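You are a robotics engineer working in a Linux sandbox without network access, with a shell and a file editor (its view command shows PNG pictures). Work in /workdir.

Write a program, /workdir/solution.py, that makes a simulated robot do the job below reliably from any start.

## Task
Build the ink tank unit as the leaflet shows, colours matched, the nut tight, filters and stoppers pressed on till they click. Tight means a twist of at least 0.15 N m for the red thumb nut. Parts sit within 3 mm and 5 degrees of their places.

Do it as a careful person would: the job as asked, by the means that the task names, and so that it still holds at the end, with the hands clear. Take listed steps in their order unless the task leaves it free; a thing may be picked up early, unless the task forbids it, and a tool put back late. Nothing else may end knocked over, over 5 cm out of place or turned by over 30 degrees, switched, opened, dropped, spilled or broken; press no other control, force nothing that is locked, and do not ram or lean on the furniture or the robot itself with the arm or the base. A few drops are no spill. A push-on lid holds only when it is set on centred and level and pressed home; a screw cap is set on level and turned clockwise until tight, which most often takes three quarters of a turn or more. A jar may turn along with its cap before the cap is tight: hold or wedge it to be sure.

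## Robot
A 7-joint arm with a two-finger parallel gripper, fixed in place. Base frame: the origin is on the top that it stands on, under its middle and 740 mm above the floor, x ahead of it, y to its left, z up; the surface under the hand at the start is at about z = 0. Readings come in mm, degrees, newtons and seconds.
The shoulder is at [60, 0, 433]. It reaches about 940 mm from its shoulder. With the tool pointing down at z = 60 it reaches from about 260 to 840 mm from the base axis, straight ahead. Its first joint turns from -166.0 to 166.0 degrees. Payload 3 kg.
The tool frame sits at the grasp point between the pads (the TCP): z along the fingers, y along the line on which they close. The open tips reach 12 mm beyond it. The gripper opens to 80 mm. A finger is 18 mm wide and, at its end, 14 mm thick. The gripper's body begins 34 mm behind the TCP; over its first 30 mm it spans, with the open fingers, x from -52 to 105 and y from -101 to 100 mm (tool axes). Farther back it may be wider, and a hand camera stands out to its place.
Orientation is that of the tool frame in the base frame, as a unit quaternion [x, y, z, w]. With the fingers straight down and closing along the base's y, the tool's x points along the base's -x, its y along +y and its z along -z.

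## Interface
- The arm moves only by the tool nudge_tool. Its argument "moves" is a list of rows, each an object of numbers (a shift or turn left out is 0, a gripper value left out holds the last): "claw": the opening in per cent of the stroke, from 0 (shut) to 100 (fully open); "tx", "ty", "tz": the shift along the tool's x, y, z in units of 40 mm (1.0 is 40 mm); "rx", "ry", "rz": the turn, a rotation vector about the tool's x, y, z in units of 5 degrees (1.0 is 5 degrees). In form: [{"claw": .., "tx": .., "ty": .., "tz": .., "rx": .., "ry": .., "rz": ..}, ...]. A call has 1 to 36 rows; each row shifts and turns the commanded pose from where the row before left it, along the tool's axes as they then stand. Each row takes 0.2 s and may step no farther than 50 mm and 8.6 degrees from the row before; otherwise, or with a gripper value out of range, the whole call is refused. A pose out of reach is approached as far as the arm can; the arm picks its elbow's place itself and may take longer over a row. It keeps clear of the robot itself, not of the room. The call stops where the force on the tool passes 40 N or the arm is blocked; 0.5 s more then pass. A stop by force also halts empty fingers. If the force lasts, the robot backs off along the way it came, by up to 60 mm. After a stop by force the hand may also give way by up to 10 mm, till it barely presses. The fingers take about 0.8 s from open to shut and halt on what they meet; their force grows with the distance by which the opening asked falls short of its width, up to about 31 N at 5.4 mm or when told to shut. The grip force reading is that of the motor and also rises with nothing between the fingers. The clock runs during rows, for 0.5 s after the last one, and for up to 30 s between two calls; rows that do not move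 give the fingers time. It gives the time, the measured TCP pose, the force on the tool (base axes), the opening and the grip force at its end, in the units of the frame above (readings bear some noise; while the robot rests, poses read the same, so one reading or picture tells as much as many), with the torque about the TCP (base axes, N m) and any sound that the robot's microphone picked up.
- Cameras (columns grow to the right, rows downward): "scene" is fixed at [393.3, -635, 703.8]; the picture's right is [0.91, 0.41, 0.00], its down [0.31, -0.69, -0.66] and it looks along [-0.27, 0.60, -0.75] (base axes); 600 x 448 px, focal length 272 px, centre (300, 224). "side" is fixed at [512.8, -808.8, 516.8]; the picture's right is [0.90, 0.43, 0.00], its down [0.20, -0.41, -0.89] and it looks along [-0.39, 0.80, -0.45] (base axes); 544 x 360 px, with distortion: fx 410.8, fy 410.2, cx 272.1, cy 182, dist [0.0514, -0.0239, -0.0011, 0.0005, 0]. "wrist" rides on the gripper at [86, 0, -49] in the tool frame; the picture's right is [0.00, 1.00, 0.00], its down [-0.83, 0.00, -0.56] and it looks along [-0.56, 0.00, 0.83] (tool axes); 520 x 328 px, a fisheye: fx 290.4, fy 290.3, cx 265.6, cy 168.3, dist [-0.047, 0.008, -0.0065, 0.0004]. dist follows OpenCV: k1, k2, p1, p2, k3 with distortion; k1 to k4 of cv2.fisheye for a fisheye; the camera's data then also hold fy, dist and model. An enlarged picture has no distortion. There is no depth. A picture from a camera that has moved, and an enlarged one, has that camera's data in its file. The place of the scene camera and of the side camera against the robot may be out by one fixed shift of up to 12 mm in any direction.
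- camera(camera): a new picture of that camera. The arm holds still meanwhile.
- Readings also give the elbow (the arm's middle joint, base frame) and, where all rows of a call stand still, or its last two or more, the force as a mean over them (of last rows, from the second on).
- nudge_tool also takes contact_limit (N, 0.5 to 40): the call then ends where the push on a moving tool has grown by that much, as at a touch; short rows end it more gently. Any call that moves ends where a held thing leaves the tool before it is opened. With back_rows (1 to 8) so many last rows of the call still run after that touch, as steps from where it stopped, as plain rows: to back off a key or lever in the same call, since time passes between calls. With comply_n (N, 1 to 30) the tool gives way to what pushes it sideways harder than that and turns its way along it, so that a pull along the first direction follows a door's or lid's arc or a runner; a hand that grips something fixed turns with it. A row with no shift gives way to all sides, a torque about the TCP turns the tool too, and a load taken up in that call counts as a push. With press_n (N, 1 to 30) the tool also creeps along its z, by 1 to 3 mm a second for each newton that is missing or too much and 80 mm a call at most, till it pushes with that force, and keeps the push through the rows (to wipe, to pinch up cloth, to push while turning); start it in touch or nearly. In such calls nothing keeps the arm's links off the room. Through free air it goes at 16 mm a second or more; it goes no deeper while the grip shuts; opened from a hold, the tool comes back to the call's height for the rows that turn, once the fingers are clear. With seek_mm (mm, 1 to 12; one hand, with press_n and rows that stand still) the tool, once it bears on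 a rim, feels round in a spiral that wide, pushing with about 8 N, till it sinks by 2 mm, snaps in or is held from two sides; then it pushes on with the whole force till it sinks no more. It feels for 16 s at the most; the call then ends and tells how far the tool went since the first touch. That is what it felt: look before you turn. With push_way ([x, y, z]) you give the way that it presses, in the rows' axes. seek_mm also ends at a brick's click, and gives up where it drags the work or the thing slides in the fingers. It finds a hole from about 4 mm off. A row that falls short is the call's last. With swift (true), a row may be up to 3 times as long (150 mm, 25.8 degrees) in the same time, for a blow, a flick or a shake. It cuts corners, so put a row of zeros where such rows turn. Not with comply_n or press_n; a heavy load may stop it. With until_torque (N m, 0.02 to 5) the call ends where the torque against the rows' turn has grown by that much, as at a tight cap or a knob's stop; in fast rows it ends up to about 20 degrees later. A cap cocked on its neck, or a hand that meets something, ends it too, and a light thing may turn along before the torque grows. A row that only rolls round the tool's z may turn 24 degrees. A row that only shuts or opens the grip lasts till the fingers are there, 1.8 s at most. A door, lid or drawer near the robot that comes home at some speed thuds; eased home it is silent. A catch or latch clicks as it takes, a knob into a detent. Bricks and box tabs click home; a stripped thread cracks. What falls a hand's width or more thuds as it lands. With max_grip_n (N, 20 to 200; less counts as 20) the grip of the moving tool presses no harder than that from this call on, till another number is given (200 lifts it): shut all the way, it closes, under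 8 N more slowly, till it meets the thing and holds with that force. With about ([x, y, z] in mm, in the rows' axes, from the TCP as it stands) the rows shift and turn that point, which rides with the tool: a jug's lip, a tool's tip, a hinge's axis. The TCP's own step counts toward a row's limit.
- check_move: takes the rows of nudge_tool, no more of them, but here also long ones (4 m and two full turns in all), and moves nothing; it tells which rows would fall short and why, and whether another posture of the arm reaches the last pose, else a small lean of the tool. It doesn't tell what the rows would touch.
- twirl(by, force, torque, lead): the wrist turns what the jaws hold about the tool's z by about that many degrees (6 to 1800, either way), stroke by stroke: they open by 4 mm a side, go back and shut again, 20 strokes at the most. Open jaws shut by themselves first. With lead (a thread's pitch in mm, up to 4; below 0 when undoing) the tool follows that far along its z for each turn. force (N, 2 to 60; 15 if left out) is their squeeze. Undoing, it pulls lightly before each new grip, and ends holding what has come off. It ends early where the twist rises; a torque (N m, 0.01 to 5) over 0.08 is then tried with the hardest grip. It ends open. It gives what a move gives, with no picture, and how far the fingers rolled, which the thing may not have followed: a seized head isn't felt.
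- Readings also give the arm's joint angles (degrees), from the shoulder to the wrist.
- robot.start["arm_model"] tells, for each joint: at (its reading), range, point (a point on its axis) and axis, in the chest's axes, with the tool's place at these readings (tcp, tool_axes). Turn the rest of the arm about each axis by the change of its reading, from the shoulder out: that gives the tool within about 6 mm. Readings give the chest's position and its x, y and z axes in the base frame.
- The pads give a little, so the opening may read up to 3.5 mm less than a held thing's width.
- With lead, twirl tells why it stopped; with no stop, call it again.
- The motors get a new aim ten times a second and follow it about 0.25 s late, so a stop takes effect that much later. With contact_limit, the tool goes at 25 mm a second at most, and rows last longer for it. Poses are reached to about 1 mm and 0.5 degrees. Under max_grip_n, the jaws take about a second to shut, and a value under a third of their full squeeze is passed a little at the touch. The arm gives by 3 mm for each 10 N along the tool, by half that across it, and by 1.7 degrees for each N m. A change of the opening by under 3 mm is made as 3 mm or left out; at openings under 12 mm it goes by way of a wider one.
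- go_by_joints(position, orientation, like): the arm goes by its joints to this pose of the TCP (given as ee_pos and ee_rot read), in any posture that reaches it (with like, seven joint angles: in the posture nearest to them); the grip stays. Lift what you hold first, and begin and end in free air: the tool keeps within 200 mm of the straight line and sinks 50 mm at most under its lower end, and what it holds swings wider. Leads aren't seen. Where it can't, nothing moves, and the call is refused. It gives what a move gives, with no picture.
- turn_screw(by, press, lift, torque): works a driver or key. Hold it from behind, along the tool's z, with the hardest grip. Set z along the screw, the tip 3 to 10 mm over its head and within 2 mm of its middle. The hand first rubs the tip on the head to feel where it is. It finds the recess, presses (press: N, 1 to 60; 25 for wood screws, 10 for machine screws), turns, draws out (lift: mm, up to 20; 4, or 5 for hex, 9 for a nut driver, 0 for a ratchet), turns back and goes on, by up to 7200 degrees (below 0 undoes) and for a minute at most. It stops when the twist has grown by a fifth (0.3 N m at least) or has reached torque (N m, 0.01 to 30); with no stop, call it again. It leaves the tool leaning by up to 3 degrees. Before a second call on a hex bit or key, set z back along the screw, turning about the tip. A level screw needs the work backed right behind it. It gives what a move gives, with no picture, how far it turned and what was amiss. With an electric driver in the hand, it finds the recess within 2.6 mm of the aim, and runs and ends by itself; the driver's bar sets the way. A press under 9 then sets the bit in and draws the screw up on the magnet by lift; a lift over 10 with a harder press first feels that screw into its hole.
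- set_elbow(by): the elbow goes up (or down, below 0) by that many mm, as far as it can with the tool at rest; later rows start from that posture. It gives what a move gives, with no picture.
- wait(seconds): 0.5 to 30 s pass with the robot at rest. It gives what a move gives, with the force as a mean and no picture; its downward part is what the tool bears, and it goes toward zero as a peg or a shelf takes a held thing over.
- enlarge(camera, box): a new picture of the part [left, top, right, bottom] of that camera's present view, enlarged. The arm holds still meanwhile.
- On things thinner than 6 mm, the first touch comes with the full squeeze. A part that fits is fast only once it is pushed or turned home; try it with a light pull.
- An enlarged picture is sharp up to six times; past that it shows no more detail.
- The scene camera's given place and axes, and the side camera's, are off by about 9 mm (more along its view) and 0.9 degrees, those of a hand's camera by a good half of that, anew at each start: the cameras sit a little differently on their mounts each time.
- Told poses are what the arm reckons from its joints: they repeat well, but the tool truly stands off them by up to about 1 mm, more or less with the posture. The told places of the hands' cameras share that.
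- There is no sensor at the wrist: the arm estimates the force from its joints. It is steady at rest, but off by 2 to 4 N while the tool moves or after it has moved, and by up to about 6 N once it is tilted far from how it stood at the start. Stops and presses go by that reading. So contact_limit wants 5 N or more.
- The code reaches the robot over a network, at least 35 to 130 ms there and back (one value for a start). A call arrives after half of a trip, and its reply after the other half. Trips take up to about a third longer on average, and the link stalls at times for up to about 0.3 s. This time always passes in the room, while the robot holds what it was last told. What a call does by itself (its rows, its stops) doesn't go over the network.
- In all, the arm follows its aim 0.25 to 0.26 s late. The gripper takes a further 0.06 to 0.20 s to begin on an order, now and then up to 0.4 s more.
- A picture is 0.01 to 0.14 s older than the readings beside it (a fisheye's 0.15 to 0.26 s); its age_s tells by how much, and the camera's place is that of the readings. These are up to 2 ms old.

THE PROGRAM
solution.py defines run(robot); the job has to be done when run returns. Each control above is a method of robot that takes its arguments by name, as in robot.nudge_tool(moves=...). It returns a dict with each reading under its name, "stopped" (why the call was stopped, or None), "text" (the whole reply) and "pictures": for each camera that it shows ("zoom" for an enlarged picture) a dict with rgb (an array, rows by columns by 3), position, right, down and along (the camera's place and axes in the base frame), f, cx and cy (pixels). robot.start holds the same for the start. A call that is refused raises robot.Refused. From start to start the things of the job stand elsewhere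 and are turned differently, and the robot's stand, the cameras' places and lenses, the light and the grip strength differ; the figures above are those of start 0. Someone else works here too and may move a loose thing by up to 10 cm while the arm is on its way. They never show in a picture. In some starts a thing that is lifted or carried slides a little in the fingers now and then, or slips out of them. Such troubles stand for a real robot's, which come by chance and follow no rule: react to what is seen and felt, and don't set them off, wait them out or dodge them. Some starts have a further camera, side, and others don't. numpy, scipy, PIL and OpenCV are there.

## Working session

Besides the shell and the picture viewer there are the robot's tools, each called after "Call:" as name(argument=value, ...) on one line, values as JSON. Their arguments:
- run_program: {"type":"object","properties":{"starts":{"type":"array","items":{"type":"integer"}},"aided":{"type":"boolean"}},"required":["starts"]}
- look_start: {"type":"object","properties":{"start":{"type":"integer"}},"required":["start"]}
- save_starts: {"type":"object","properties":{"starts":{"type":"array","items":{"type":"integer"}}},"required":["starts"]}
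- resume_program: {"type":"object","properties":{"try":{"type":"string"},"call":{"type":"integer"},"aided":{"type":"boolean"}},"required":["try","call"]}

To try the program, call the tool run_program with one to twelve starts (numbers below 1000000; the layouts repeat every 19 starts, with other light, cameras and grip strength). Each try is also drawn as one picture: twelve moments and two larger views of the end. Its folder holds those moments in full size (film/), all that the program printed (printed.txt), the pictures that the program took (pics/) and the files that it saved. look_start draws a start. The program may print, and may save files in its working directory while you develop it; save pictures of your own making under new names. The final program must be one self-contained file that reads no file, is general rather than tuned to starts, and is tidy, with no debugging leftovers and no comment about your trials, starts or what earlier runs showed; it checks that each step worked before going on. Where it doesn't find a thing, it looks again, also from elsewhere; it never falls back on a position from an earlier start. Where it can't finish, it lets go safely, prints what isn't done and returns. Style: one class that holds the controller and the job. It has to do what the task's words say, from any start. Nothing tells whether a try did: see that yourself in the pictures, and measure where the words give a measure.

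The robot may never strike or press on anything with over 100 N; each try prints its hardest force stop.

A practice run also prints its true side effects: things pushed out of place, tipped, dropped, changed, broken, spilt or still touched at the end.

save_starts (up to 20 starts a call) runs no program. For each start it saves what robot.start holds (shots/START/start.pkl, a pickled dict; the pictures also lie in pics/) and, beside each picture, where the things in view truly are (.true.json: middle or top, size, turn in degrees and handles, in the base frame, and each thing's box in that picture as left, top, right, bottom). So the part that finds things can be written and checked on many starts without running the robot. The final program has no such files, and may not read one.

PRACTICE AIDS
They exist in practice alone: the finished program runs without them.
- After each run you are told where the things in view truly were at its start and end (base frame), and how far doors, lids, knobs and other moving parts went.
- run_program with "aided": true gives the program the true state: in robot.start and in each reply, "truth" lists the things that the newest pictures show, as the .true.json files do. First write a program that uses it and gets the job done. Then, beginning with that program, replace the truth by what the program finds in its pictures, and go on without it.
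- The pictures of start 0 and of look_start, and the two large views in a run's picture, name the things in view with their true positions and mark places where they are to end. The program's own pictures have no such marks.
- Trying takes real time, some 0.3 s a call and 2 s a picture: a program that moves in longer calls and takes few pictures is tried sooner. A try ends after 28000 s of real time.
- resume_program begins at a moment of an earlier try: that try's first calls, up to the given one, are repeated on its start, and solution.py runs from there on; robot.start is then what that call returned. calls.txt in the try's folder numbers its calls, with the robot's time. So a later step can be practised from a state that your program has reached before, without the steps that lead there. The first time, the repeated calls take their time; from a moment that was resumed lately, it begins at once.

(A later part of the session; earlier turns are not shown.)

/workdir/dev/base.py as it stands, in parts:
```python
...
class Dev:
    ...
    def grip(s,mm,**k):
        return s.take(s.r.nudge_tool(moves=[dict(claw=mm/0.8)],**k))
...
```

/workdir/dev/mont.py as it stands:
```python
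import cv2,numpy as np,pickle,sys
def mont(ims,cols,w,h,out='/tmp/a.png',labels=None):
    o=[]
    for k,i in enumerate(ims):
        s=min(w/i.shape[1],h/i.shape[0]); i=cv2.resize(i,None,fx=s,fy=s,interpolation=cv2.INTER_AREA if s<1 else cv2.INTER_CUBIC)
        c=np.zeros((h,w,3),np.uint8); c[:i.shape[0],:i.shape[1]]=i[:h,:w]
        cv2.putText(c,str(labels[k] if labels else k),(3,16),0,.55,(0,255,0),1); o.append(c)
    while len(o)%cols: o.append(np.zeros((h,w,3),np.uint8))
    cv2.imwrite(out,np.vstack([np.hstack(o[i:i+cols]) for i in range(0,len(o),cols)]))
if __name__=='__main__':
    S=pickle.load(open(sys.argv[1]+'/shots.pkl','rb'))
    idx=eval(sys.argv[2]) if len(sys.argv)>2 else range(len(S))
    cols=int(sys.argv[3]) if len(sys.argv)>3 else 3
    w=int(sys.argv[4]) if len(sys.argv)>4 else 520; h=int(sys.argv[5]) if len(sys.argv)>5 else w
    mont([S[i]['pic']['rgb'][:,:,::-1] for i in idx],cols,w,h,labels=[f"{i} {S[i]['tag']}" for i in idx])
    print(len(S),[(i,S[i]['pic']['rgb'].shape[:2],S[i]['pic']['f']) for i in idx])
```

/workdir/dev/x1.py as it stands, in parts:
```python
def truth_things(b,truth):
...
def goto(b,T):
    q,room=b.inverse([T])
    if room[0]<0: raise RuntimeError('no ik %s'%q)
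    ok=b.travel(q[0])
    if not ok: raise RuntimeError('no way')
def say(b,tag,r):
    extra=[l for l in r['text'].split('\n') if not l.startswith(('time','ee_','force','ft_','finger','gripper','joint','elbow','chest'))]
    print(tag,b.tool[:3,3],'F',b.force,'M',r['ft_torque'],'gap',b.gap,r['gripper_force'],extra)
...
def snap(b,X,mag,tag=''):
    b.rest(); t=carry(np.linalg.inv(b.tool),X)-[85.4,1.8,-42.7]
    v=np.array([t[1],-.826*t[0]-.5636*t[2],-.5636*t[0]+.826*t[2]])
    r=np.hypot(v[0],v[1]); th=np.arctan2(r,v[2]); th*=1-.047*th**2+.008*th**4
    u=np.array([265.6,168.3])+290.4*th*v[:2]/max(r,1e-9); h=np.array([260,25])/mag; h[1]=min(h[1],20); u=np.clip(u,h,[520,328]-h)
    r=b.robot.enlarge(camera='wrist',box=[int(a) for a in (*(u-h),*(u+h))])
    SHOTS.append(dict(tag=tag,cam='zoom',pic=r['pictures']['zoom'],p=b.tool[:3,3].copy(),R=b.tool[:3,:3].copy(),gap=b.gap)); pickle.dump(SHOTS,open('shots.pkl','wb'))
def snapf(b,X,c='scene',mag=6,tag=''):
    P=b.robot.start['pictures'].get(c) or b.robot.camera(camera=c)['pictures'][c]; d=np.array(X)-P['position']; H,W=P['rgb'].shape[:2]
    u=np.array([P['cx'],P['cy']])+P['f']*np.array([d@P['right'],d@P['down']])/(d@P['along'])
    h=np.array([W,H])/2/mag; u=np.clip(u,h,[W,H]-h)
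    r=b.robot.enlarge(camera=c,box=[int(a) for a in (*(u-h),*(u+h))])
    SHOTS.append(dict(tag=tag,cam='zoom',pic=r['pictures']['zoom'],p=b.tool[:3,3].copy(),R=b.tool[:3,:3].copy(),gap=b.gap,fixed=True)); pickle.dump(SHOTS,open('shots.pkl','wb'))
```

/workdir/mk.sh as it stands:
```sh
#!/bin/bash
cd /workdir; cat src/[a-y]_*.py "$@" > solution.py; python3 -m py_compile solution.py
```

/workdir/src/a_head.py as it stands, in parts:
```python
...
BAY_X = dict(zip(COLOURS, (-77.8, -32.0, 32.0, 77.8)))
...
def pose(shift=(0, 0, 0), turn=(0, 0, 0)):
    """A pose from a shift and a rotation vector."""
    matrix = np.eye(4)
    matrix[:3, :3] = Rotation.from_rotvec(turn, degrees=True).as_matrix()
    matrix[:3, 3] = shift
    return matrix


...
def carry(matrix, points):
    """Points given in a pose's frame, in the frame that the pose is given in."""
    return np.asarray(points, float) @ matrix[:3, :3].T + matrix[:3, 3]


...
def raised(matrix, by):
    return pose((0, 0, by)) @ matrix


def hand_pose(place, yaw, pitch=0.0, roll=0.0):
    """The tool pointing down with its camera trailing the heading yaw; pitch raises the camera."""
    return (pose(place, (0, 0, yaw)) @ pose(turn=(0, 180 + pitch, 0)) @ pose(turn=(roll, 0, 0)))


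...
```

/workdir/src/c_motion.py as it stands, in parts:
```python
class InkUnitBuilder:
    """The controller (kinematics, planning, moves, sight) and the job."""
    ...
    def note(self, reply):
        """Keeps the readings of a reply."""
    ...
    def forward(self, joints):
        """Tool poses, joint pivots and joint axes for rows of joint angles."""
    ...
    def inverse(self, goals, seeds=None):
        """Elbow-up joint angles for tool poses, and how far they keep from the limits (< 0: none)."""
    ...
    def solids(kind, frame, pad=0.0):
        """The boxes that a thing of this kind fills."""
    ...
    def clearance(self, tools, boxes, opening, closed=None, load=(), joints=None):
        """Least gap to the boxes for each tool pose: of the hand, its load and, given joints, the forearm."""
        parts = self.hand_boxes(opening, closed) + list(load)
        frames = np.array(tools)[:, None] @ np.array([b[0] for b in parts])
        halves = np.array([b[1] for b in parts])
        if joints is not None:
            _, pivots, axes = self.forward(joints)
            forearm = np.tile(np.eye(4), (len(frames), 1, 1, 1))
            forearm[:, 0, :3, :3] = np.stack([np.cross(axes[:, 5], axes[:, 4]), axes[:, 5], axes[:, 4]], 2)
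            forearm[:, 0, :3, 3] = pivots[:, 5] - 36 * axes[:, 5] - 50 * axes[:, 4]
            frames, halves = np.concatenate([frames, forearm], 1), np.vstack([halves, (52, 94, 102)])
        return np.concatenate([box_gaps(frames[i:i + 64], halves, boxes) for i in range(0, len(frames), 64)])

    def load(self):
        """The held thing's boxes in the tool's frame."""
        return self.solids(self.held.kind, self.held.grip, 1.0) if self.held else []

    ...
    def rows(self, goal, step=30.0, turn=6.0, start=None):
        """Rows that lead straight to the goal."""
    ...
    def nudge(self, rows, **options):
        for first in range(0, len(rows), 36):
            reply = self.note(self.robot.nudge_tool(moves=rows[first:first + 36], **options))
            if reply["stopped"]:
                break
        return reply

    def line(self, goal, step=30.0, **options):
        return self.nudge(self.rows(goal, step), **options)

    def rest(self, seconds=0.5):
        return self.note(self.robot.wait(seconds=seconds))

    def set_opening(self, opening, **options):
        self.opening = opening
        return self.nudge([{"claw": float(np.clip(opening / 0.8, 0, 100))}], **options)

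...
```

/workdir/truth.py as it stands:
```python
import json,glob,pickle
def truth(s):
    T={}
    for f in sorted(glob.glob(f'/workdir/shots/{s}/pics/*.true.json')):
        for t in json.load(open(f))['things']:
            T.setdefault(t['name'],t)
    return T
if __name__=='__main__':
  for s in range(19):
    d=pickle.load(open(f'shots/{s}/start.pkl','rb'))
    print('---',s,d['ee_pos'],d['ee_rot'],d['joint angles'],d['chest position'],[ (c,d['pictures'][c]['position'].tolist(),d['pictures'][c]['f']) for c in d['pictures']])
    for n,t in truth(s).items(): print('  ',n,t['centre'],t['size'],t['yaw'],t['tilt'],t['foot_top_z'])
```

```bash
cd /workdir && grep -v '^z-[0-9]* .*gap 0.0' runs/010_start4/printed.txt | cut -c1-330; python3 dev/mont.py runs/010_start4 "range(len(S))" 8 250 250
```

```text
shut [435.5 373.8  71.1] F [-1.9 -0.6  2.4] M [0.13, -0.33, -0.09] gap 49.2 31.2 ['mean force: [-1.89, -0.63, 2.45]']
lift [435.5 372.2 119.9] F [-0.4  1.1 -1.6] M [-0.15, -0.18, 0.14] gap 49.2 30.9 []
in [368.2 265.   81. ] F [-0.7  0.3  0.5] M [-0.06, -0.02, 0.07] gap 49.2 30.4 ["stopped in row 15: the force on the tool changed by as much as was asked; the commanded pose now lies on the row's line, as far along as the tool got"]
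in [368.2 265.   81. ] F [-0.5  0.4  0.8] M [-0.1, 0.0, 0.06] gap 49.2 30.4 ['mean force: [-0.71, 0.31, 0.74]']
shut [331.1 380.6  70.6] F [ 0.1 -1.5  3.1] M [0.06, 0.03, 0.14] gap 49.6 31.2 ['mean force: [0.09, -1.32, 3.13]']
lift [331.9 381.6 120.4] F [-1.5  0.4 -1.4] M [-0.06, -0.23, -0.08] gap 49.6 30.7 []
in [477.8 265.4 104.3] F [-1.6  1.3  2.2] M [-0.14, -0.3, -0.01] gap 49.6 30.4 ["stopped in row 5: the force on the tool changed by as much as was asked; the commanded pose now lies on the row's line, as far along as the tool got"]
in [477.7 265.4 104.1] F [-2.2  1.6  1.7] M [-0.19, -0.43, 0.0] gap 49.6 31.0 ['mean force: [-2.09, 1.53, 1.87]']
cyan stopper [24.73 32.69] 10.445104459026304
magenta stopper [37.53 44.94] 4.445104459032329
yellow stopper [-1. -1.] -3.5632676345629974
black stopper [18.35 27.26] 8.882270204461836
take magenta stopper
down [606.5  67.3  16.3] F [0.1 0.6 1.4] M [-0.15, 0.06, 0.19] gap 28.5 0.1 []
shut [606.4  67.3  16.2] F [0.1 0.6 1.4] M [-0.15, 0.07, 0.2] gap 0.0 22.0 ['mean force: [0.16, 0.64, 1.35]']
lift [606.   67.3  65.3] F [ 0.8 -0.8  0.8] M [0.02, 0.07, 0.17] gap 0.0 22.1 []
hover [367.4 241.6 115.2] F [ 0.8 -0.9  2.1] M [0.03, 0.08, 0.3] gap 0.0 21.9 ['mean force: [0.83, -1.06, 2.13]']
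z0 0.2 [367.5 241.6 111.7] F [ 0.  -0.8  2.3] M [-0.03, 0.1, 0.27] gap 0.0 22.2 []
cyan filter [-1. -1.] -5.33069023859664
magenta filter [17.32 26.1 ] -5.335975856555697
yellow filter [-1. -1.] -11.601323645030178
black filter [11.81 18.85] 10.445104459026297
take black filter
down [711.3 352.5  69.5] F [-3.6  0.5  0.1] M [0.08, -0.49, 0.12] gap 28.1 0.0 ['the forearm leant on something, up to 46 N', 'hardest press of base, trunk or arm so far: 46 N', 'stops so far: 2', 'stopped in row 7: the arm was blocked (forearm on something outside); the commanded pose is now the measured one']
shut [710.7 353.2  69.8] F [-3.6  0.5  0.6] M [0.12, -0.42, 0.04] gap 0.0 24.1 ['mean force: [-3.51, 0.64, 0.43]', 'the forearm leant on something, up to 8 N', 'hardest press of base, trunk or arm so far: 46 N', 'stops so far: 2']
lift [707.7 342.2  71.2] F [-1.7 -0.7  1.4] M [0.18, -0.13, 0.04] gap 0.0 24.3 ['the forearm leant on something, up to 8 N', 'hardest press of base, trunk or arm so far: 46 N', 'stops so far: 2']
hover [532.6 281.2 115.1] F [-0.9  1.5  0.9] M [-0.12, -0.29, 0.22] gap 0.0 23.8 ['mean force: [-0.94, 1.33, 0.86]', 'hardest press of base, trunk or arm so far: 46 N', 'stops so far: 2']
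z0 -0.6 [532.2 281.1 110. ] F [-0.1  2.   2.1] M [-0.23, -0.27, 0.19] gap 0.0 24.3 ['hardest press of base, trunk or arm so far: 46 N', 'stops so far: 2']
cyan stopper [24.73 32.69] 10.445104459026304
magenta stopper [44.04 51.7 ] -4.9730633822494354
yellow stopper [-1. -1.] -3.5632676345629974
black stopper [18.35 27.26] 8.882270204461836
take cyan stopper
down [745.2 241.   22.3] F [-0.5 -1.5  3.1] M [-0.1, 0.12, 0.26] gap 28.1 0.0 ['hardest press of base, trunk or arm so far: 46 N', 'stops so far: 2']
shut [745.2 240.7  22.3] F [-0.2 -1.3  2.9] M [-0.09, 0.15, 0.29] gap 14.1 31.6 ['mean force: [-0.24, -1.31, 3.03]', 'hardest press of base, trunk or arm so far: 46 N', 'stops so far: 2']
lift [745.8 240.2  71.7] F [0.  0.  2.3] M [-0.22, 0.13, 0.21] gap 14.1 30.8 ['hardest press of base, trunk or arm so far: 46 N', 'stops so far: 2']
hover [476.9 242.1 115.3] F [ 0.2 -0.9  2.1] M [-0.21, 0.08, 0.23] gap 14.1 31.4 ['mean force: [0.1, -0.95, 1.98]', 'hardest press of base, trunk or arm so far: 46 N', 'stops so far: 2']
z0 0.1 [476.8 242.3 111.6] F [-0.8 -0.9  1.4] M [-0.1, -0.04, 0.19] gap 14.1 31.0 ['hardest press of base, trunk or arm so far: 46 N', 'stops so far: 2']
z-1 -0.8 [477.1 242.1 110.7] F [-0.3 -0.9  1.9] M [-0.16, 0.02, 0.16] gap 14.1 30.6 ['hardest press of base, trunk or arm so far: 46 N', 'stops so far: 2']
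z-2 -1.8 [477.1 242.1 109.7] F [-0.1 -0.1  3.2] M [-0.3, -0.01, 0.11] gap 14.1 31.2 ['hardest press of base, trunk or arm so far: 46 N', 'stops so far: 2']
z-3 -2.0 [477.2 241.9 109.5] F [ 0.  -0.3  5.1] M [-0.29, 0.0, 0.13] gap 14.1 30.6 ['hardest press of base, trunk or arm so far: 46 N', 'stops so far: 2']
z-4 -2.4 [477.3 241.4 109.1] F [-0.3 -1.   7.4] M [-0.21, -0.01, 0.2] gap 14.1 30.7 ['hardest press of base, trunk or arm so far: 46 N', 'stops so far: 2']
z-5 -2.4 [477.3 241.6 109.1] F [-0.3 -1.8  8.4] M [-0.2, -0.01, 0.21] gap 14.1 31.5 ['hardest press of base, trunk or arm so far: 46 N', 'stops so far: 2']
z-6 -2.6 [477.6 241.7 108.9] F [-0.7 -1.7 11.6] M [-0.22, -0.02, 0.17] gap 14.1 30.7 ['hardest press of base, trunk or arm so far: 46 N', 'stops so far: 2']
z-7 -3.0 [477.5 241.5 108.5] F [-0.1 -1.9 13.5] M [-0.21, -0.04, 0.15] gap 14.1 30.8 ['hardest press of base, trunk or arm so far: 46 N', 'stops so far: 2']
z-8 -7.1 [476.9 242.1 104.4] F [ 0.2 -0.6  3. ] M [-0.06, 0.14, 0.15] gap 14.1 31.1 ['hardest press of base, trunk or arm so far: 46 N', 'stops so far: 2']
z-9 -7.2 [477.3 242.  104.3] F [0.6 0.1 4.4] M [-0.04, 0.1, 0.18] gap 14.1 30.9 ['hardest press of base, trunk or arm so far: 46 N', 'stops so far: 2']
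z-10 -7.6 [477.3 242.1 103.9] F [ 0.  -0.7  7.5] M [0.0, 0.14, 0.17] gap 14.1 31.1 ['hardest press of base, trunk or arm so far: 46 N', 'stops so far: 2']
z-11 -7.7 [477.4 242.2 103.8] F [-0.9 -2.6 10.4] M [0.01, 0.19, 0.21] gap 14.1 30.5 ['hardest press of base, trunk or arm so far: 46 N', 'stops so far: 2']
z-12 -7.7 [477.2 242.1 103.8] F [-0.1 -2.2 12.8] M [0.04, 0.16, 0.17] gap 14.1 31.1 ['hardest press of base, trunk or arm so far: 46 N', 'stops so far: 2']
z-13 -7.8 [477.6 242.2 103.7] F [-1.8 -2.9 16.5] M [0.06, 0.2, 0.18] gap 14.1 31.5 ['hardest press of base, trunk or arm so far: 46 N', 'stops so far: 2']
z-14 -7.8 [477.5 242.1 103.7] F [-1.4 -2.5 19. ] M [0.06, 0.17, 0.17] gap 14.1 30.8 ['hardest press of base, trunk or arm so far: 46 N', 'stops so far: 2']
z-15 -7.9 [477.6 242.1 103.6] F [-1.5 -2.2 21.7] M [0.08, 0.17, 0.17] gap 14.1 30.8 ['hardest press of base, trunk or arm so far: 46 N', 'stops so far: 2']
z-16 -7.9 [477.8 242.1 103.6] F [-2.2 -2.6 24.7] M [0.11, 0.17, 0.18] gap 14.1 31.0 ['hardest press of base, trunk or arm so far: 46 N', 'stops so far: 2']
z-17 -7.8 [478.5 242.2 103.7] F [-2.7 -2.2 26.8] M [0.13, 0.13, 0.18] gap 14.1 30.9 ['hardest press of base, trunk or arm so far: 46 N', 'stops so far: 2']
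cyan filter [-1. -1.] -5.33069023859664
magenta filter [17.32 26.1 ] -5.335975856555697
yellow filter [-1. -1.] -11.601323645030178
black filter [11.81 18.85] 10.445104459026297
take black filter
down [716. 360.  79.] F [-3.8 -0.7  0.6] M [0.21, -0.41, 0.15] gap 28.1 0.1 ['the forearm leant on something, up to 47 N', 'hardest press of base, trunk or arm so far: 46 N', 'stops so far: 4', 'stopped in row 7: the arm was blocked (forearm on something outside); the commanded pose is now the measured one']
shut [716.1 360.   79.1] F [-3.6 -0.5  0.9] M [0.2, -0.36, 0.14] gap 0.0 23.5 ['mean force: [-3.66, -0.56, 0.78]', 'hardest press of base, trunk or arm so far: 46 N', 'stops so far: 4']
lift [707.  343.7  72.6] F [-2.5  2.   0.9] M [0.09, -0.29, -0.01] gap 0.0 23.3 ['hardest press of base, trunk or arm so far: 46 N', 'stops so far: 4']
hover [431.9 281.5 110.5] F [ 0.  -0.1  0.6] M [-0.03, -0.08, 0.0] gap 0.0 23.7 ['mean force: [0.14, 0.14, 0.63]', 'hardest press of base, trunk or arm so far: 46 N', 'stops so far: 4']
z0 0.3 [431.9 281.  106.7] F [ 0.4 -0.4  1.7] M [0.1, -0.16, -0.05] gap 0.0 24.1 ['hardest press of base, trunk or arm so far: 46 N', 'stops so far: 4']
32 [(0, (520, 520), 1060.3), (1, (520, 520), 1034.7), (2, (520, 520), 1030.9), (3, (520, 520), 1099.0), (4, (358, 544), 2517.9), (5, (520, 520), 1076.6), (6, (358, 544), 2517.9), (7, (520, 520), 1137.0), (8, (520, 520), 1060.3), (9, (520, 520), 1049.3), (10, (520, 520), 1029.9), (11, (520, 520), 1099.0), (12, (358, 544), 2521.4), (13, (520, 520), 1051.3), (14, (358, 544), 2521.4), (15, (520, 520), 1124.4), (16, (520, 520), 1060.3), (17, (520, 520), 1035.6), (18, (520, 520), 1029.9), (19, (520, 520), 1099.0), (20, (358, 544), 2521.4), (21, (520, 520), 1062.3), (22, (358, 544), 2521.4), (23, (520, 520), 1138.2),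 (24, (520, 520), 1060.3), (25, (520, 520), 1032.8), (26, (520, 520), 1031.8), (27, (520, 520), 1090.3), (28, (358, 544), 2521.4), (29, (520, 520), 1043.4), (30, (358, 544), 2521.4), (31, (520, 520), 1118.8)]
```

View /tmp/a.png

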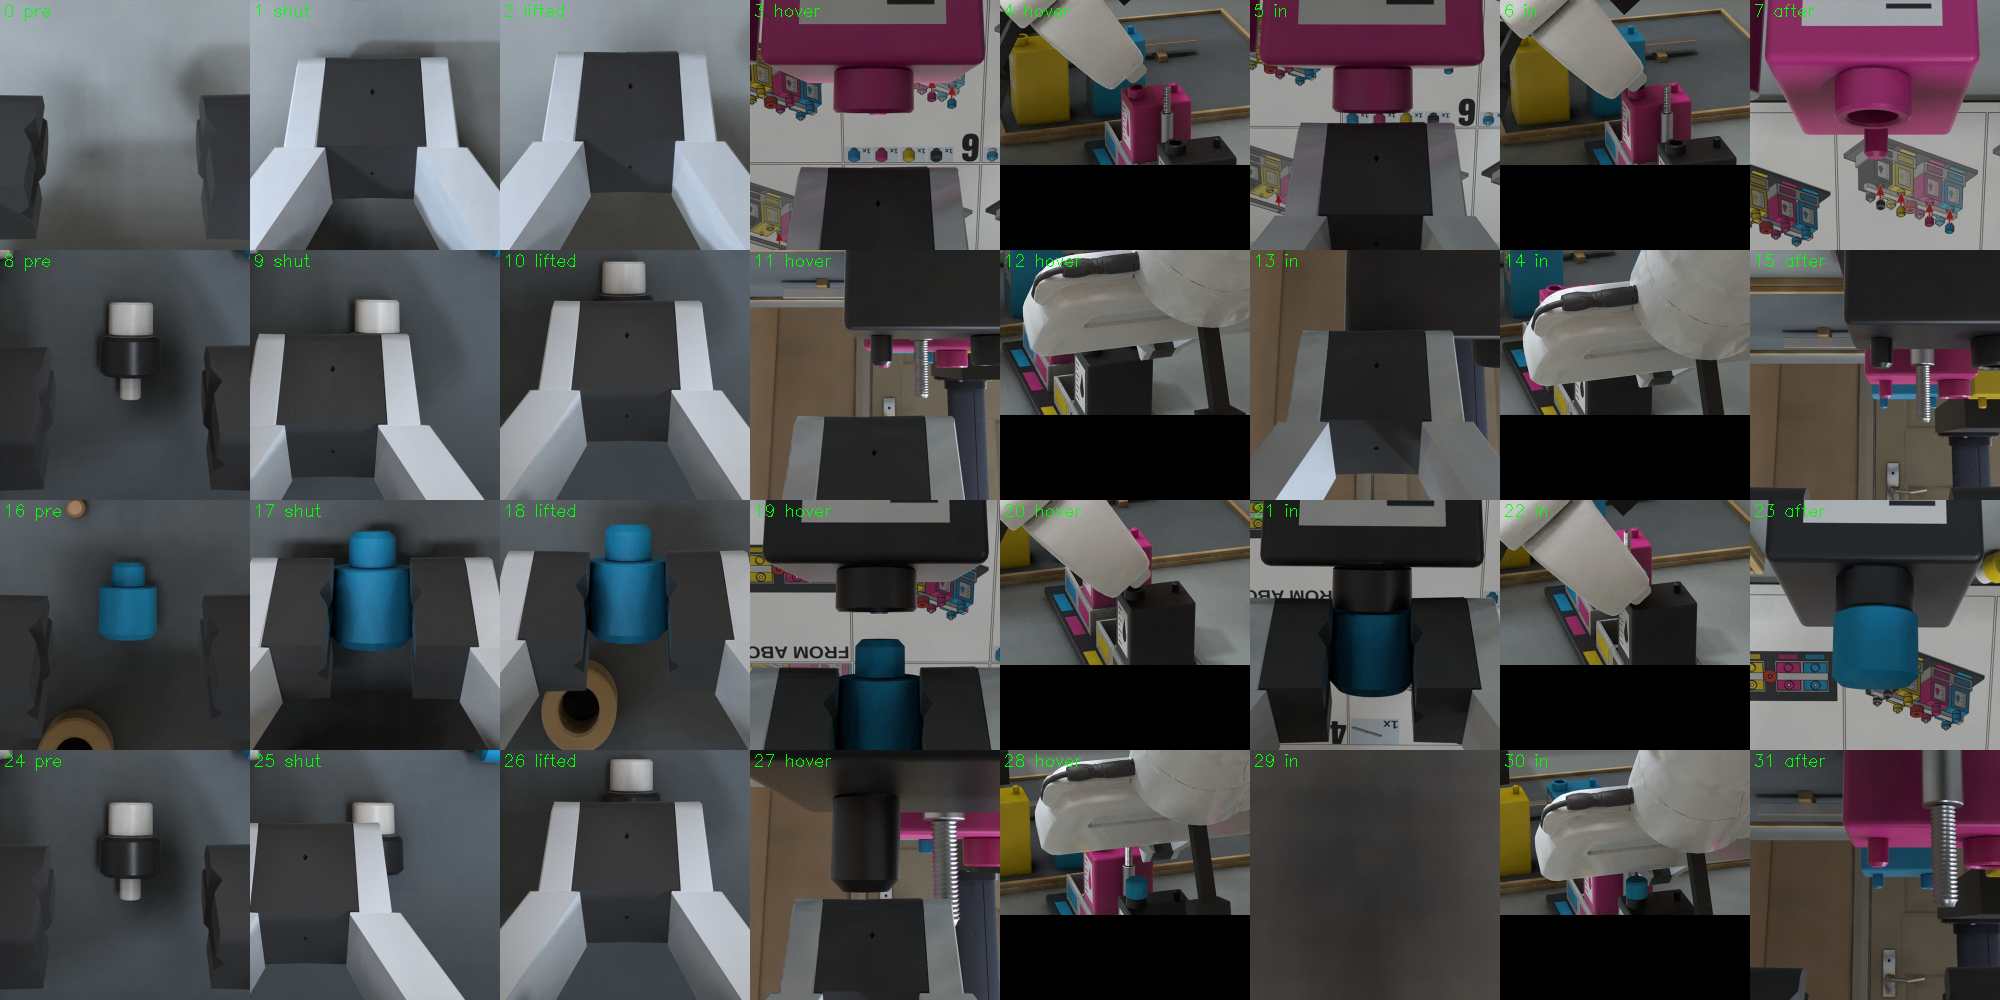

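View /workdir/runs/010_start4/film.png

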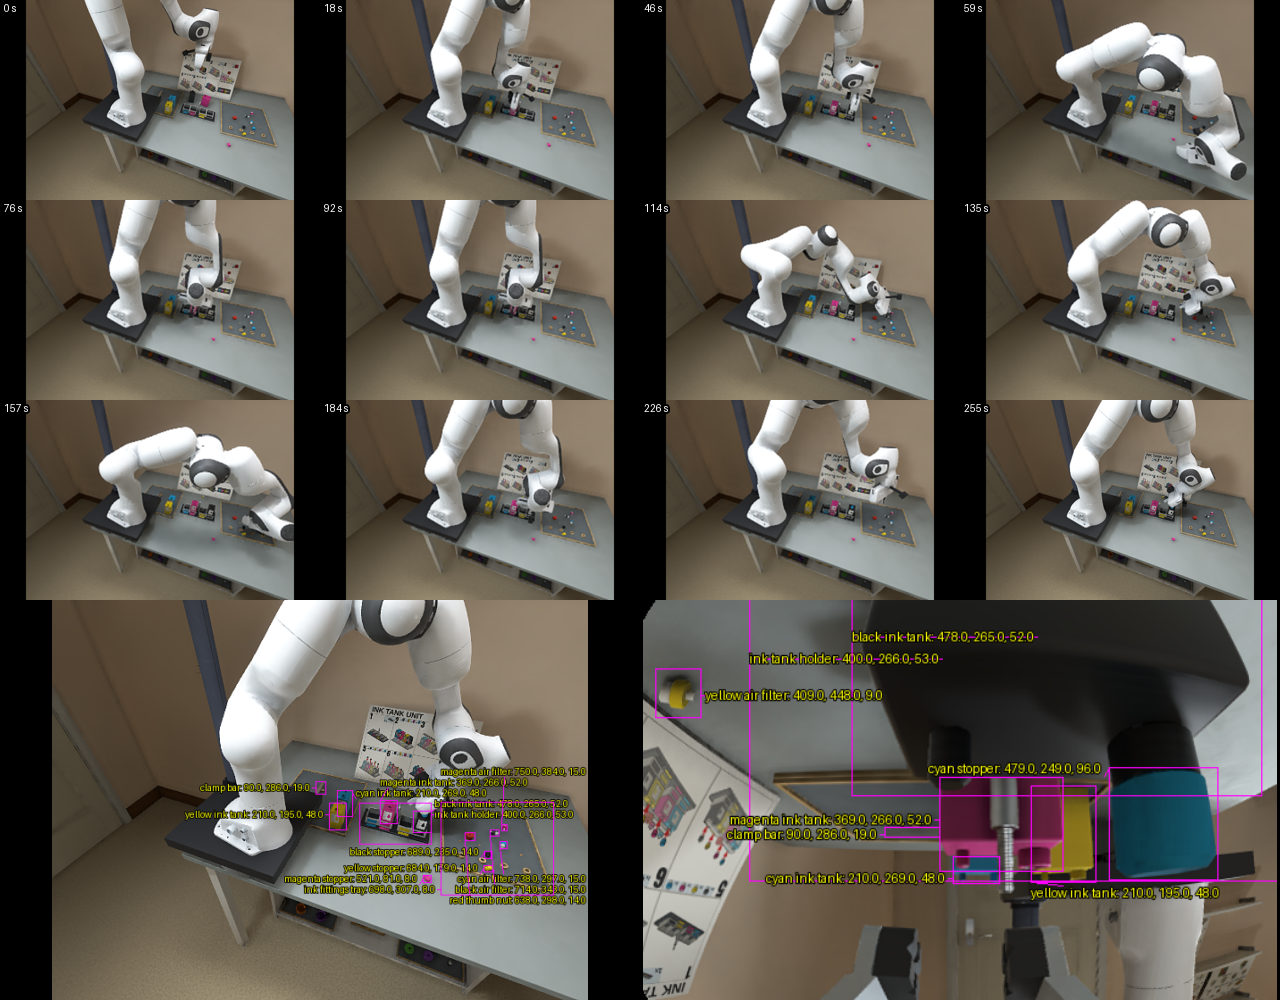

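```bash
cd /workdir && cat > dev/e6.py <<'EOF'
def run(robot):
    st=pickle.load(open('/workdir/shots/4/start.pkl','rb')); cur=robot.start; robot.start=st
    b=InkUnitBuilder(robot); print(cur['text']); print([k for k in cur])
    b.note(cur); print(b.forward(b.joints[None])[1][0])
    for i in range(4):
        r=b.nudge(b.rows(raised(b.tool,8),8)); print(b.joints,r['elbow'],b.tool[:3,3],r['time'],r['stopped'])
    for i in range(2):
        r=b.nudge([{}]*5); print(b.joints,r['elbow'],b.tool[:3,3],r['time'],r['stopped'])
    print(b.forward(b.joints[None])[1][0])
    snapf(b,b.tool[:3,3]+[-100,0,100],'scene',3); snapf(b,b.tool[:3,3]+[-100,0,100],'side',1.5)
    for i in range(4):
        r=b.nudge(b.rows(raised(b.tool,-8),8)); print(b.joints,r['elbow'],b.tool[:3,3],r['time'],r['stopped'])
    snapf(b,b.tool[:3,3]+[-100,0,100],'scene',3); snapf(b,b.tool[:3,3]+[-100,0,100],'side',1.5)
EOF
./mk.sh dev/x1.py dev/e6.py
```

```text
(no output)
```

Call:
resume_program(try="010_start4", call=78, aided=true)

```text
start 4: the program ran to its end; ended at 119 s after 14 calls; force stops 0; side effects: none; picture: runs/011_start4/film.png
truly, at the start (base frame, mm): ink tank holder middle [400.0, 266.0, 53.0], turned 0.0 degrees; cyan ink tank middle [210.0, 269.0, 48.0], turned 0.0 degrees; magenta ink tank middle [436.0, 374.0, 42.0], turned -108.0 degrees; yellow ink tank middle [210.0, 195.0, 48.0], turned 0.0 degrees; black ink tank middle [332.0, 382.0, 42.0], turned -172.0 degrees; clamp bar middle [90.0, 286.0, 19.0], turned 90.0 degrees; cyan stopper middle [746.0, 249.0, 14.0], turned 91.0 degrees; cyan air filter middle [738.0, 297.0, 15.0], turned -107.0 degrees; magenta stopper middle [603.0, 75.0, 8.0], turned 118.0 degrees; magenta air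 filter middle [750.0, 384.0, 15.0], turned 86.0 degrees; yellow stopper middle [684.0, 179.0, 14.0], turned -147.0 degrees; yellow air filter middle [409.0, 448.0, 9.0], turned 60.0 degrees; black stopper middle [689.0, 235.0, 14.0], turned -86.0 degrees; black air filter middle [714.0, 343.0, 15.0], turned -12.0 degrees; red thumb nut middle [638.0, 298.0, 14.0], turned 140.0 degrees; ink unit leaflet middle [400.0, 586.0, 133.0], turned 0.0 degrees
truly, at the end (base frame, mm): ink tank holder middle [400.0, 266.0, 53.0], turned 0.0 degrees; cyan ink tank middle [210.0, 269.0, 48.0], turned 0.0 degrees; magenta ink tank middle [369.0, 266.0, 52.0], turned 0.0 degrees; yellow ink tank middle [210.0, 195.0, 48.0], turned 0.0 degrees; black ink tank middle [478.0, 266.0, 52.0], turned 0.0 degrees; clamp bar middle [90.0, 286.0, 19.0], turned 90.0 degrees; cyan stopper middle [746.0, 249.0, 14.0], turned 91.0 degrees; cyan air filter middle [738.0, 297.0, 15.0], turned -107.0 degrees; magenta stopper middle [521.0, 81.0, 8.0], turned -108.0 degrees; magenta air filter middle [750.0, 384.0, 15.0], turned 86.0 degrees; yellow stopper middle [684.0, 179.0, 14.0], turned -147.0 degrees; yellow air filter middle [409.0, 448.0, 9.0], turned 60.0 degrees; black stopper middle [689.0, 235.0, 14.0], turned -86.0 degrees; black air filter middle [714.0, 343.0, 15.0], turned -12.0 degrees; red thumb nut middle [638.0, 298.0, 14.0], turned 140.0 degrees; ink fittings tray middle [698.0, 307.0, 8.0], turned 3.0 degrees
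time: 107.5
ee_pos: [707.3, 343.7, 71.9]
ee_rot: [0.902, -0.094, 0.419, 0.044]
force: [-2.3, 0.1, 1.4]
mean force: [-2.37, 0.1, 1.36]
ft_torque: [-0.08, -0.26, 0.1]
finger_gap: 28.1
gripper_force: 0.1
joint angles: [72.2, 79.4, -49.9, 93.9, -9.7, -1.6, -92.2]
elbow: [218.1, 285.9, 439.1]
chest position: [0.0, 0.0, 433.0]
chest axes: [[1.0, 0.0, 0.0], [0.0, 1.0, 0.0], [0.0, 0.0, 1.0]]
['stopped', 'text', 'time', 'ee_pos', 'ee_rot', 'force', 'mean force', 'ft_torque', 'finger_gap', 'gripper_force', 'joint angles', 'elbow', 'chest position', 'chest axes', 'truth', 'pictures', 'arm_model']
[[ 60.     0.   433.  ]
 [ 60.     0.   433.  ]
 [154.92 295.75 491.12]
 [217.95 285.79 438.9 ]
 [532.05 291.37 203.15]
 [532.05 291.37 203.15]
 [632.39 360.17 136.93]]
[ 72.4  78.2 -50.   94.8 -10.1  -1.6 -92.6] [217.0, 286.0, 446.0] [707.4 343.9  80.5] 108.5 None
[ 72.6  77.1 -50.   95.7 -10.6  -1.6 -92.9] [215.9, 285.9, 452.0] [707.1 343.7  87.6] 109.3 None
[ 72.7  75.9 -50.1  96.5 -11.   -1.4 -93.3] [214.9, 286.1, 458.9] [707.4 343.5  95.9] 110.4 None
[ 72.9  74.6 -50.3  97.3 -11.4  -1.4 -93.7] [214.1, 285.9, 466.1] [707.4 343.6 104.4] 111.4 None
[ 72.9  74.6 -50.3  97.3 -11.4  -1.3 -93.7] [214.1, 285.9, 466.1] [707.4 343.7 104.4] 113.1 None
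[ 72.9  74.6 -50.3  97.3 -11.4  -1.3 -93.7] [214.1, 285.9, 466.1] [707.4 343.7 104.4] 114.7 None
[[ 60.     0.   433.  ]
 [ 60.     0.   433.  ]
 [149.55 291.2  516.91]
 [214.29 285.93 466.12]
 [531.01 291.32 233.9 ]
 [531.01 291.32 233.9 ]
 [632.89 359.51 169.41]]
[ 72.7  75.8 -50.2  96.5 -11.2  -1.4 -93.1] [215.0, 285.9, 459.1] [707.5 343.8  96.4] 115.9 None
[ 72.5  77.  -50.1  95.6 -11.   -1.5 -92.6] [216.0, 286.0, 452.9] [707.4 343.7  88.2] 116.7 None
[ 72.3  78.2 -50.   94.7 -10.8  -1.5 -91.9] [218.0, 285.8, 446.0] [707.5 344.   79.9] 117.5 None
[ 72.1  79.3 -49.9  93.8 -10.6  -1.5 -91.4] [219.1, 284.9, 440.1] [707.5 344.1  72.3] 118.6 None
```

```bash
cd /workdir && cat > /tmp/t.py <<'EOF'
import sys,pickle
sys.path.insert(0,'/workdir')
exec(open('/workdir/src/a_head.py').read()+open('/workdir/src/c_motion.py').read()+open('/workdir/dev/x1.py').read())
from truth import truth
class R: pass
r=R(); r.start=pickle.load(open('/workdir/shots/4/start.pkl','rb'))
b=InkUnitBuilder(r); truth_things(b,list(truth(4).values()))
H=pose((399.5,265.6,0.5),(0,0,0.2))
for col in ('magenta','black'): b.things[col+' tank'].pose=H@pose((BAY_X[col],0,10))
J=np.array([72.2, 79.4, -49.9, 93.9, -9.7, -1.6, -92.2]); T=b.forward(J[None])[0][0]
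print(b.forward(J[None])[2][0])
for dz in (0,-3,-10,-20,-30,-50):
    q,room=b.inverse([raised(T,dz)],J)
    print(dz,q,[(k,b.clearance(b.forward(q)[0],b.solids(t.kind,t.pose),28,joints=q)[0].round(1)) for k,t in b.things.items() if t.kind in('tank','holder','leaflet')])
EOF
python3 /tmp/t.py; python3 dev/mont.py runs/011_start4 "range(len(S))" 2 800 600
```

```text
[[ 0.    0.    1.  ]
 [-0.95  0.31  0.  ]
 [ 0.3   0.94  0.18]
 [-0.57  0.33 -0.75]
 [ 0.74 -0.18 -0.64]
 [-0.62  0.17 -0.76]
 [ 0.75 -0.16 -0.64]]
0 [[ 72.2  79.4 -49.9  93.9  -9.7  -1.6 -92.2]] [('holder', np.float64(40.0)), ('cyan tank', np.float64(40.0)), ('magenta tank', np.float64(40.0)), ('yellow tank', np.float64(40.0)), ('black tank', np.float64(40.0)), ('leaflet', np.float64(40.0))]
-3 [[ 72.12  79.84 -49.87  93.55  -9.58  -1.6  -92.03]] [('holder', np.float64(40.0)), ('cyan tank', np.float64(40.0)), ('magenta tank', np.float64(40.0)), ('yellow tank', np.float64(40.0)), ('black tank', np.float64(40.0)), ('leaflet', np.float64(40.0))]
-10 [[ 71.93  80.88 -49.81  92.73  -9.31  -1.59 -91.63]] [('holder', np.float64(40.0)), ('cyan tank', np.float64(40.0)), ('magenta tank', np.float64(40.0)), ('yellow tank', np.float64(40.0)), ('black tank', np.float64(39.2)), ('leaflet', np.float64(40.0))]
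-20 [[ 71.66  82.37 -49.74  91.5   -8.92  -1.54 -91.05]] [('holder', np.float64(40.0)), ('cyan tank', np.float64(40.0)), ('magenta tank', np.float64(40.0)), ('yellow tank', np.float64(40.0)), ('black tank', np.float64(32.9)), ('leaflet', np.float64(40.0))]
-30 [[ 71.26  83.76 -49.7   90.18  -9.51  -1.41 -89.66]] [('holder', np.float64(40.0)), ('cyan tank', np.float64(40.0)), ('magenta tank', np.float64(40.0)), ('yellow tank', np.float64(40.0)), ('black tank', np.float64(28.6)), ('leaflet', np.float64(40.0))]
-50 [[ 70.22  86.34 -49.64  87.26 -12.32  -0.97 -85.55]] [('holder', np.float64(40.0)), ('cyan tank', np.float64(40.0)), ('magenta tank', np.float64(40.0)), ('yellow tank', np.float64(40.0)), ('black tank', np.float64(23.3)), ('leaflet', np.float64(36.9))]
4 [(0, (448, 600), 926.8), (1, (358, 544), 634.0), (2, (448, 600), 926.8), (3, (358, 544), 633.5)]
```

View /tmp/a.png

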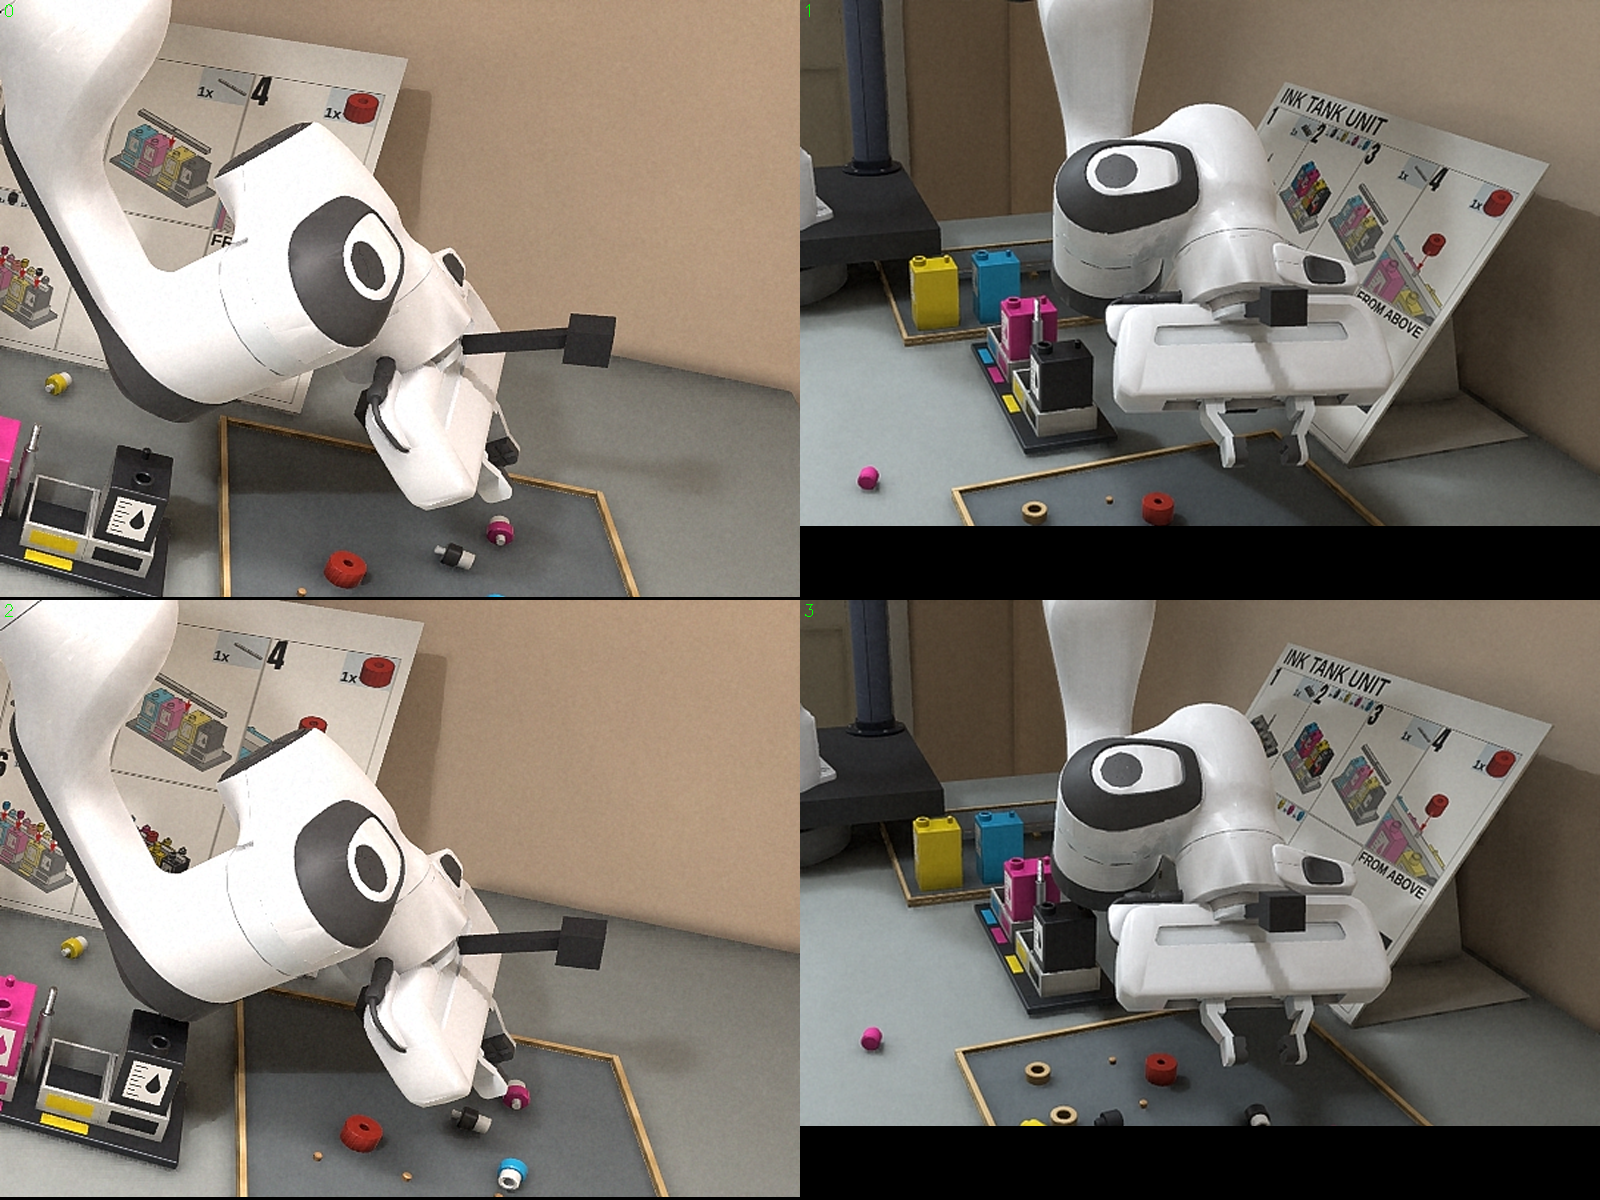

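```bash
cd /workdir && python3 - <<'EOF'
s=open('src/c_motion.py').read()
s=s.replace("pivots[:, 5] - 36 * axes[:, 5] - 50 * axes[:, 4]","pivots[:, 5] + 38 * axes[:, 5] - 75 * axes[:, 4]").replace("(52, 94, 102)","(55, 96, 130)")
open('src/c_motion.py','w').write(s)
EOF
python3 /tmp/t.py | tail -6 | cut -c1-330
cat > dev/e7.py <<'EOF'
def fresh(b,skip=('tank',)):
    r=b.robot.camera(camera='scene'); truth_things(b,[t for t in r['truth'] if not any(s in t['name'] for s in skip)])
def pick(b,t,T,op,up=50):
    b.set_opening(op); goto(b,raised(T,40)); b.line(raised(T,12),15); say(b,'down',b.line(T,3,contact_limit=8)); say(b,'shut',b.set_opening(0))
    t.grip=np.linalg.inv(b.tool)@t.pose; t.grip[1,3]=0; b.held=t
    say(b,'lift',b.line(raised(T,up)))
def run(robot):
    b=InkUnitBuilder(robot); truth_things(b,robot.start['truth']); H=pose((399.5,265.6,0.5),(0,0,0.2))
    for col,err in (('magenta',(0,0)),('black',(2,0)),('cyan',(0,2.5)),('yellow',(-1.5,1.5))):
        t=b.things[col+' tank']; 
        if col=='magenta': t.pose=pose((435.8,373.1,0.5),(0,0,-107.5))
        else: t.pose=pose((-.4,-.6,0.5))@t.pose
        G=hand_pose((0,0,70),180); T=t.pose@G
        pick(b,t,T,57,95)
        P=H@pose((BAY_X[col]+err[0],err[1],10))@G
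        goto(b,raised(P,115)); snap(b,carry(H,(BAY_X[col],0,32)),2,'tank'); b.line(raised(P,27),20)
        say(b,'seek',b.nudge([{}]*10,press_n=12,seek_mm=4)); say(b,'in',b.rest())
        b.set_opening(58); b.held=None; t.pose=H@pose((BAY_X[col],0,10)); b.line(raised(b.tool,60))
    t=b.things['bar']; t.pose=pose((-.4,-.6,0.5))@t.pose
    G=hand_pose((0,0,6),180); T=t.pose@G; print(b.inverse([T,t.pose@hand_pose((0,0,6),0)]))
    b.set_opening(30); goto(b,raised(T,60)); snap(b,t.pose[:3,3],2,'bar')
    pick(b,t,T,30,110)
    P=H@pose((0,0,90))@G
    goto(b,raised(P,60)); snap(b,carry(H,(0,0,105)),2,'bar'); b.line(raised(P,24),20); snap(b,carry(H,(0,0,105)),4,'bar');  snapf(b,carry(H,(0,0,105)),'side',6,'bar')
    say(b,'seek',b.nudge([{}]*10,press_n=10,seek_mm=4)); say(b,'in',b.rest())
    b.set_opening(24); b.held=None; t.pose=H@pose((0,0,90)); b.line(raised(b.tool,60)); snap(b,carry(H,(0,0,95)),3,'bar')
    t=b.things['nut']; t.pose=pose((-.4,-.6,0.5))@t.pose
    T=hand_pose(t.pose[:3,3]+[0,0,15],0); pick(b,t,T,36)
    P=hand_pose(carry(H,(0,0,105+15)),0)
    goto(b,raised(P,40)); snap(b,carry(H,(0,0,105)),3,'nut'); b.line(raised(P,4),20); snap(b,carry(H,(0,0,105)),4,'nut');  snapf(b,carry(H,(0,0,105)),'side',6,'nut')
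    say(b,'seek',b.nudge([{}]*10,press_n=6,seek_mm=3)); say(b,'in',b.rest()); snap(b,carry(H,(0,0,105)),4,'nut');  snapf(b,carry(H,(0,0,105)),'side',6,'nut')
    for i in range(4):
        r=b.note(robot.twirl(by=1080,torque=0.25,lead=1.0)); say(b,'twirl',r); print(r['time'],b.joints)
        snapf(b,carry(H,(0,0,105)),'side',6,'tw')
        if r['stopped']: break
    b.line(raised(b.tool,40)); snap(b,carry(H,(0,0,105)),4,'nut')
EOF
./mk.sh dev/x1.py dev/e7.py
```

```text
0 [[ 72.2  79.4 -49.9  93.9  -9.7  -1.6 -92.2]] [('holder', np.float64(17.2)), ('cyan tank', np.float64(40.0)), ('magenta tank', np.float64(40.0)), ('yellow tank', np.float64(40.0)), ('black tank', np.float64(-20.9)), ('leaflet', np.float64(40.0))]
-3 [[ 72.12  79.84 -49.87  93.55  -9.58  -1.6  -92.03]] [('holder', np.float64(15.3)), ('cyan tank', np.float64(40.0)), ('magenta tank', np.float64(40.0)), ('yellow tank', np.float64(40.0)), ('black tank', np.float64(-23.6)), ('leaflet', np.float64(40.0))]
-10 [[ 71.93  80.88 -49.81  92.73  -9.31  -1.59 -91.63]] [('holder', np.float64(10.8)), ('cyan tank', np.float64(40.0)), ('magenta tank', np.float64(35.7)), ('yellow tank', np.float64(40.0)), ('black tank', np.float64(-29.8)), ('leaflet', np.float64(40.0))]
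-20 [[ 71.66  82.37 -49.74  91.5   -8.92  -1.54 -91.05]] [('holder', np.float64(4.5)), ('cyan tank', np.float64(40.0)), ('magenta tank', np.float64(29.4)), ('yellow tank', np.float64(40.0)), ('black tank', np.float64(-38.9)), ('leaflet', np.float64(40.0))]
-30 [[ 71.26  83.76 -49.7   90.18  -9.51  -1.41 -89.66]] [('holder', np.float64(-0.1)), ('cyan tank', np.float64(40.0)), ('magenta tank', np.float64(24.7)), ('yellow tank', np.float64(40.0)), ('black tank', np.float64(-47.1)), ('leaflet', np.float64(40.0))]
-50 [[ 70.22  86.34 -49.64  87.26 -12.32  -0.97 -85.55]] [('holder', np.float64(-9.4)), ('cyan tank', np.float64(40.0)), ('magenta tank', np.float64(18.8)), ('yellow tank', np.float64(40.0)), ('black tank', np.float64(-52.7)), ('leaflet', np.float64(36.9))]
```

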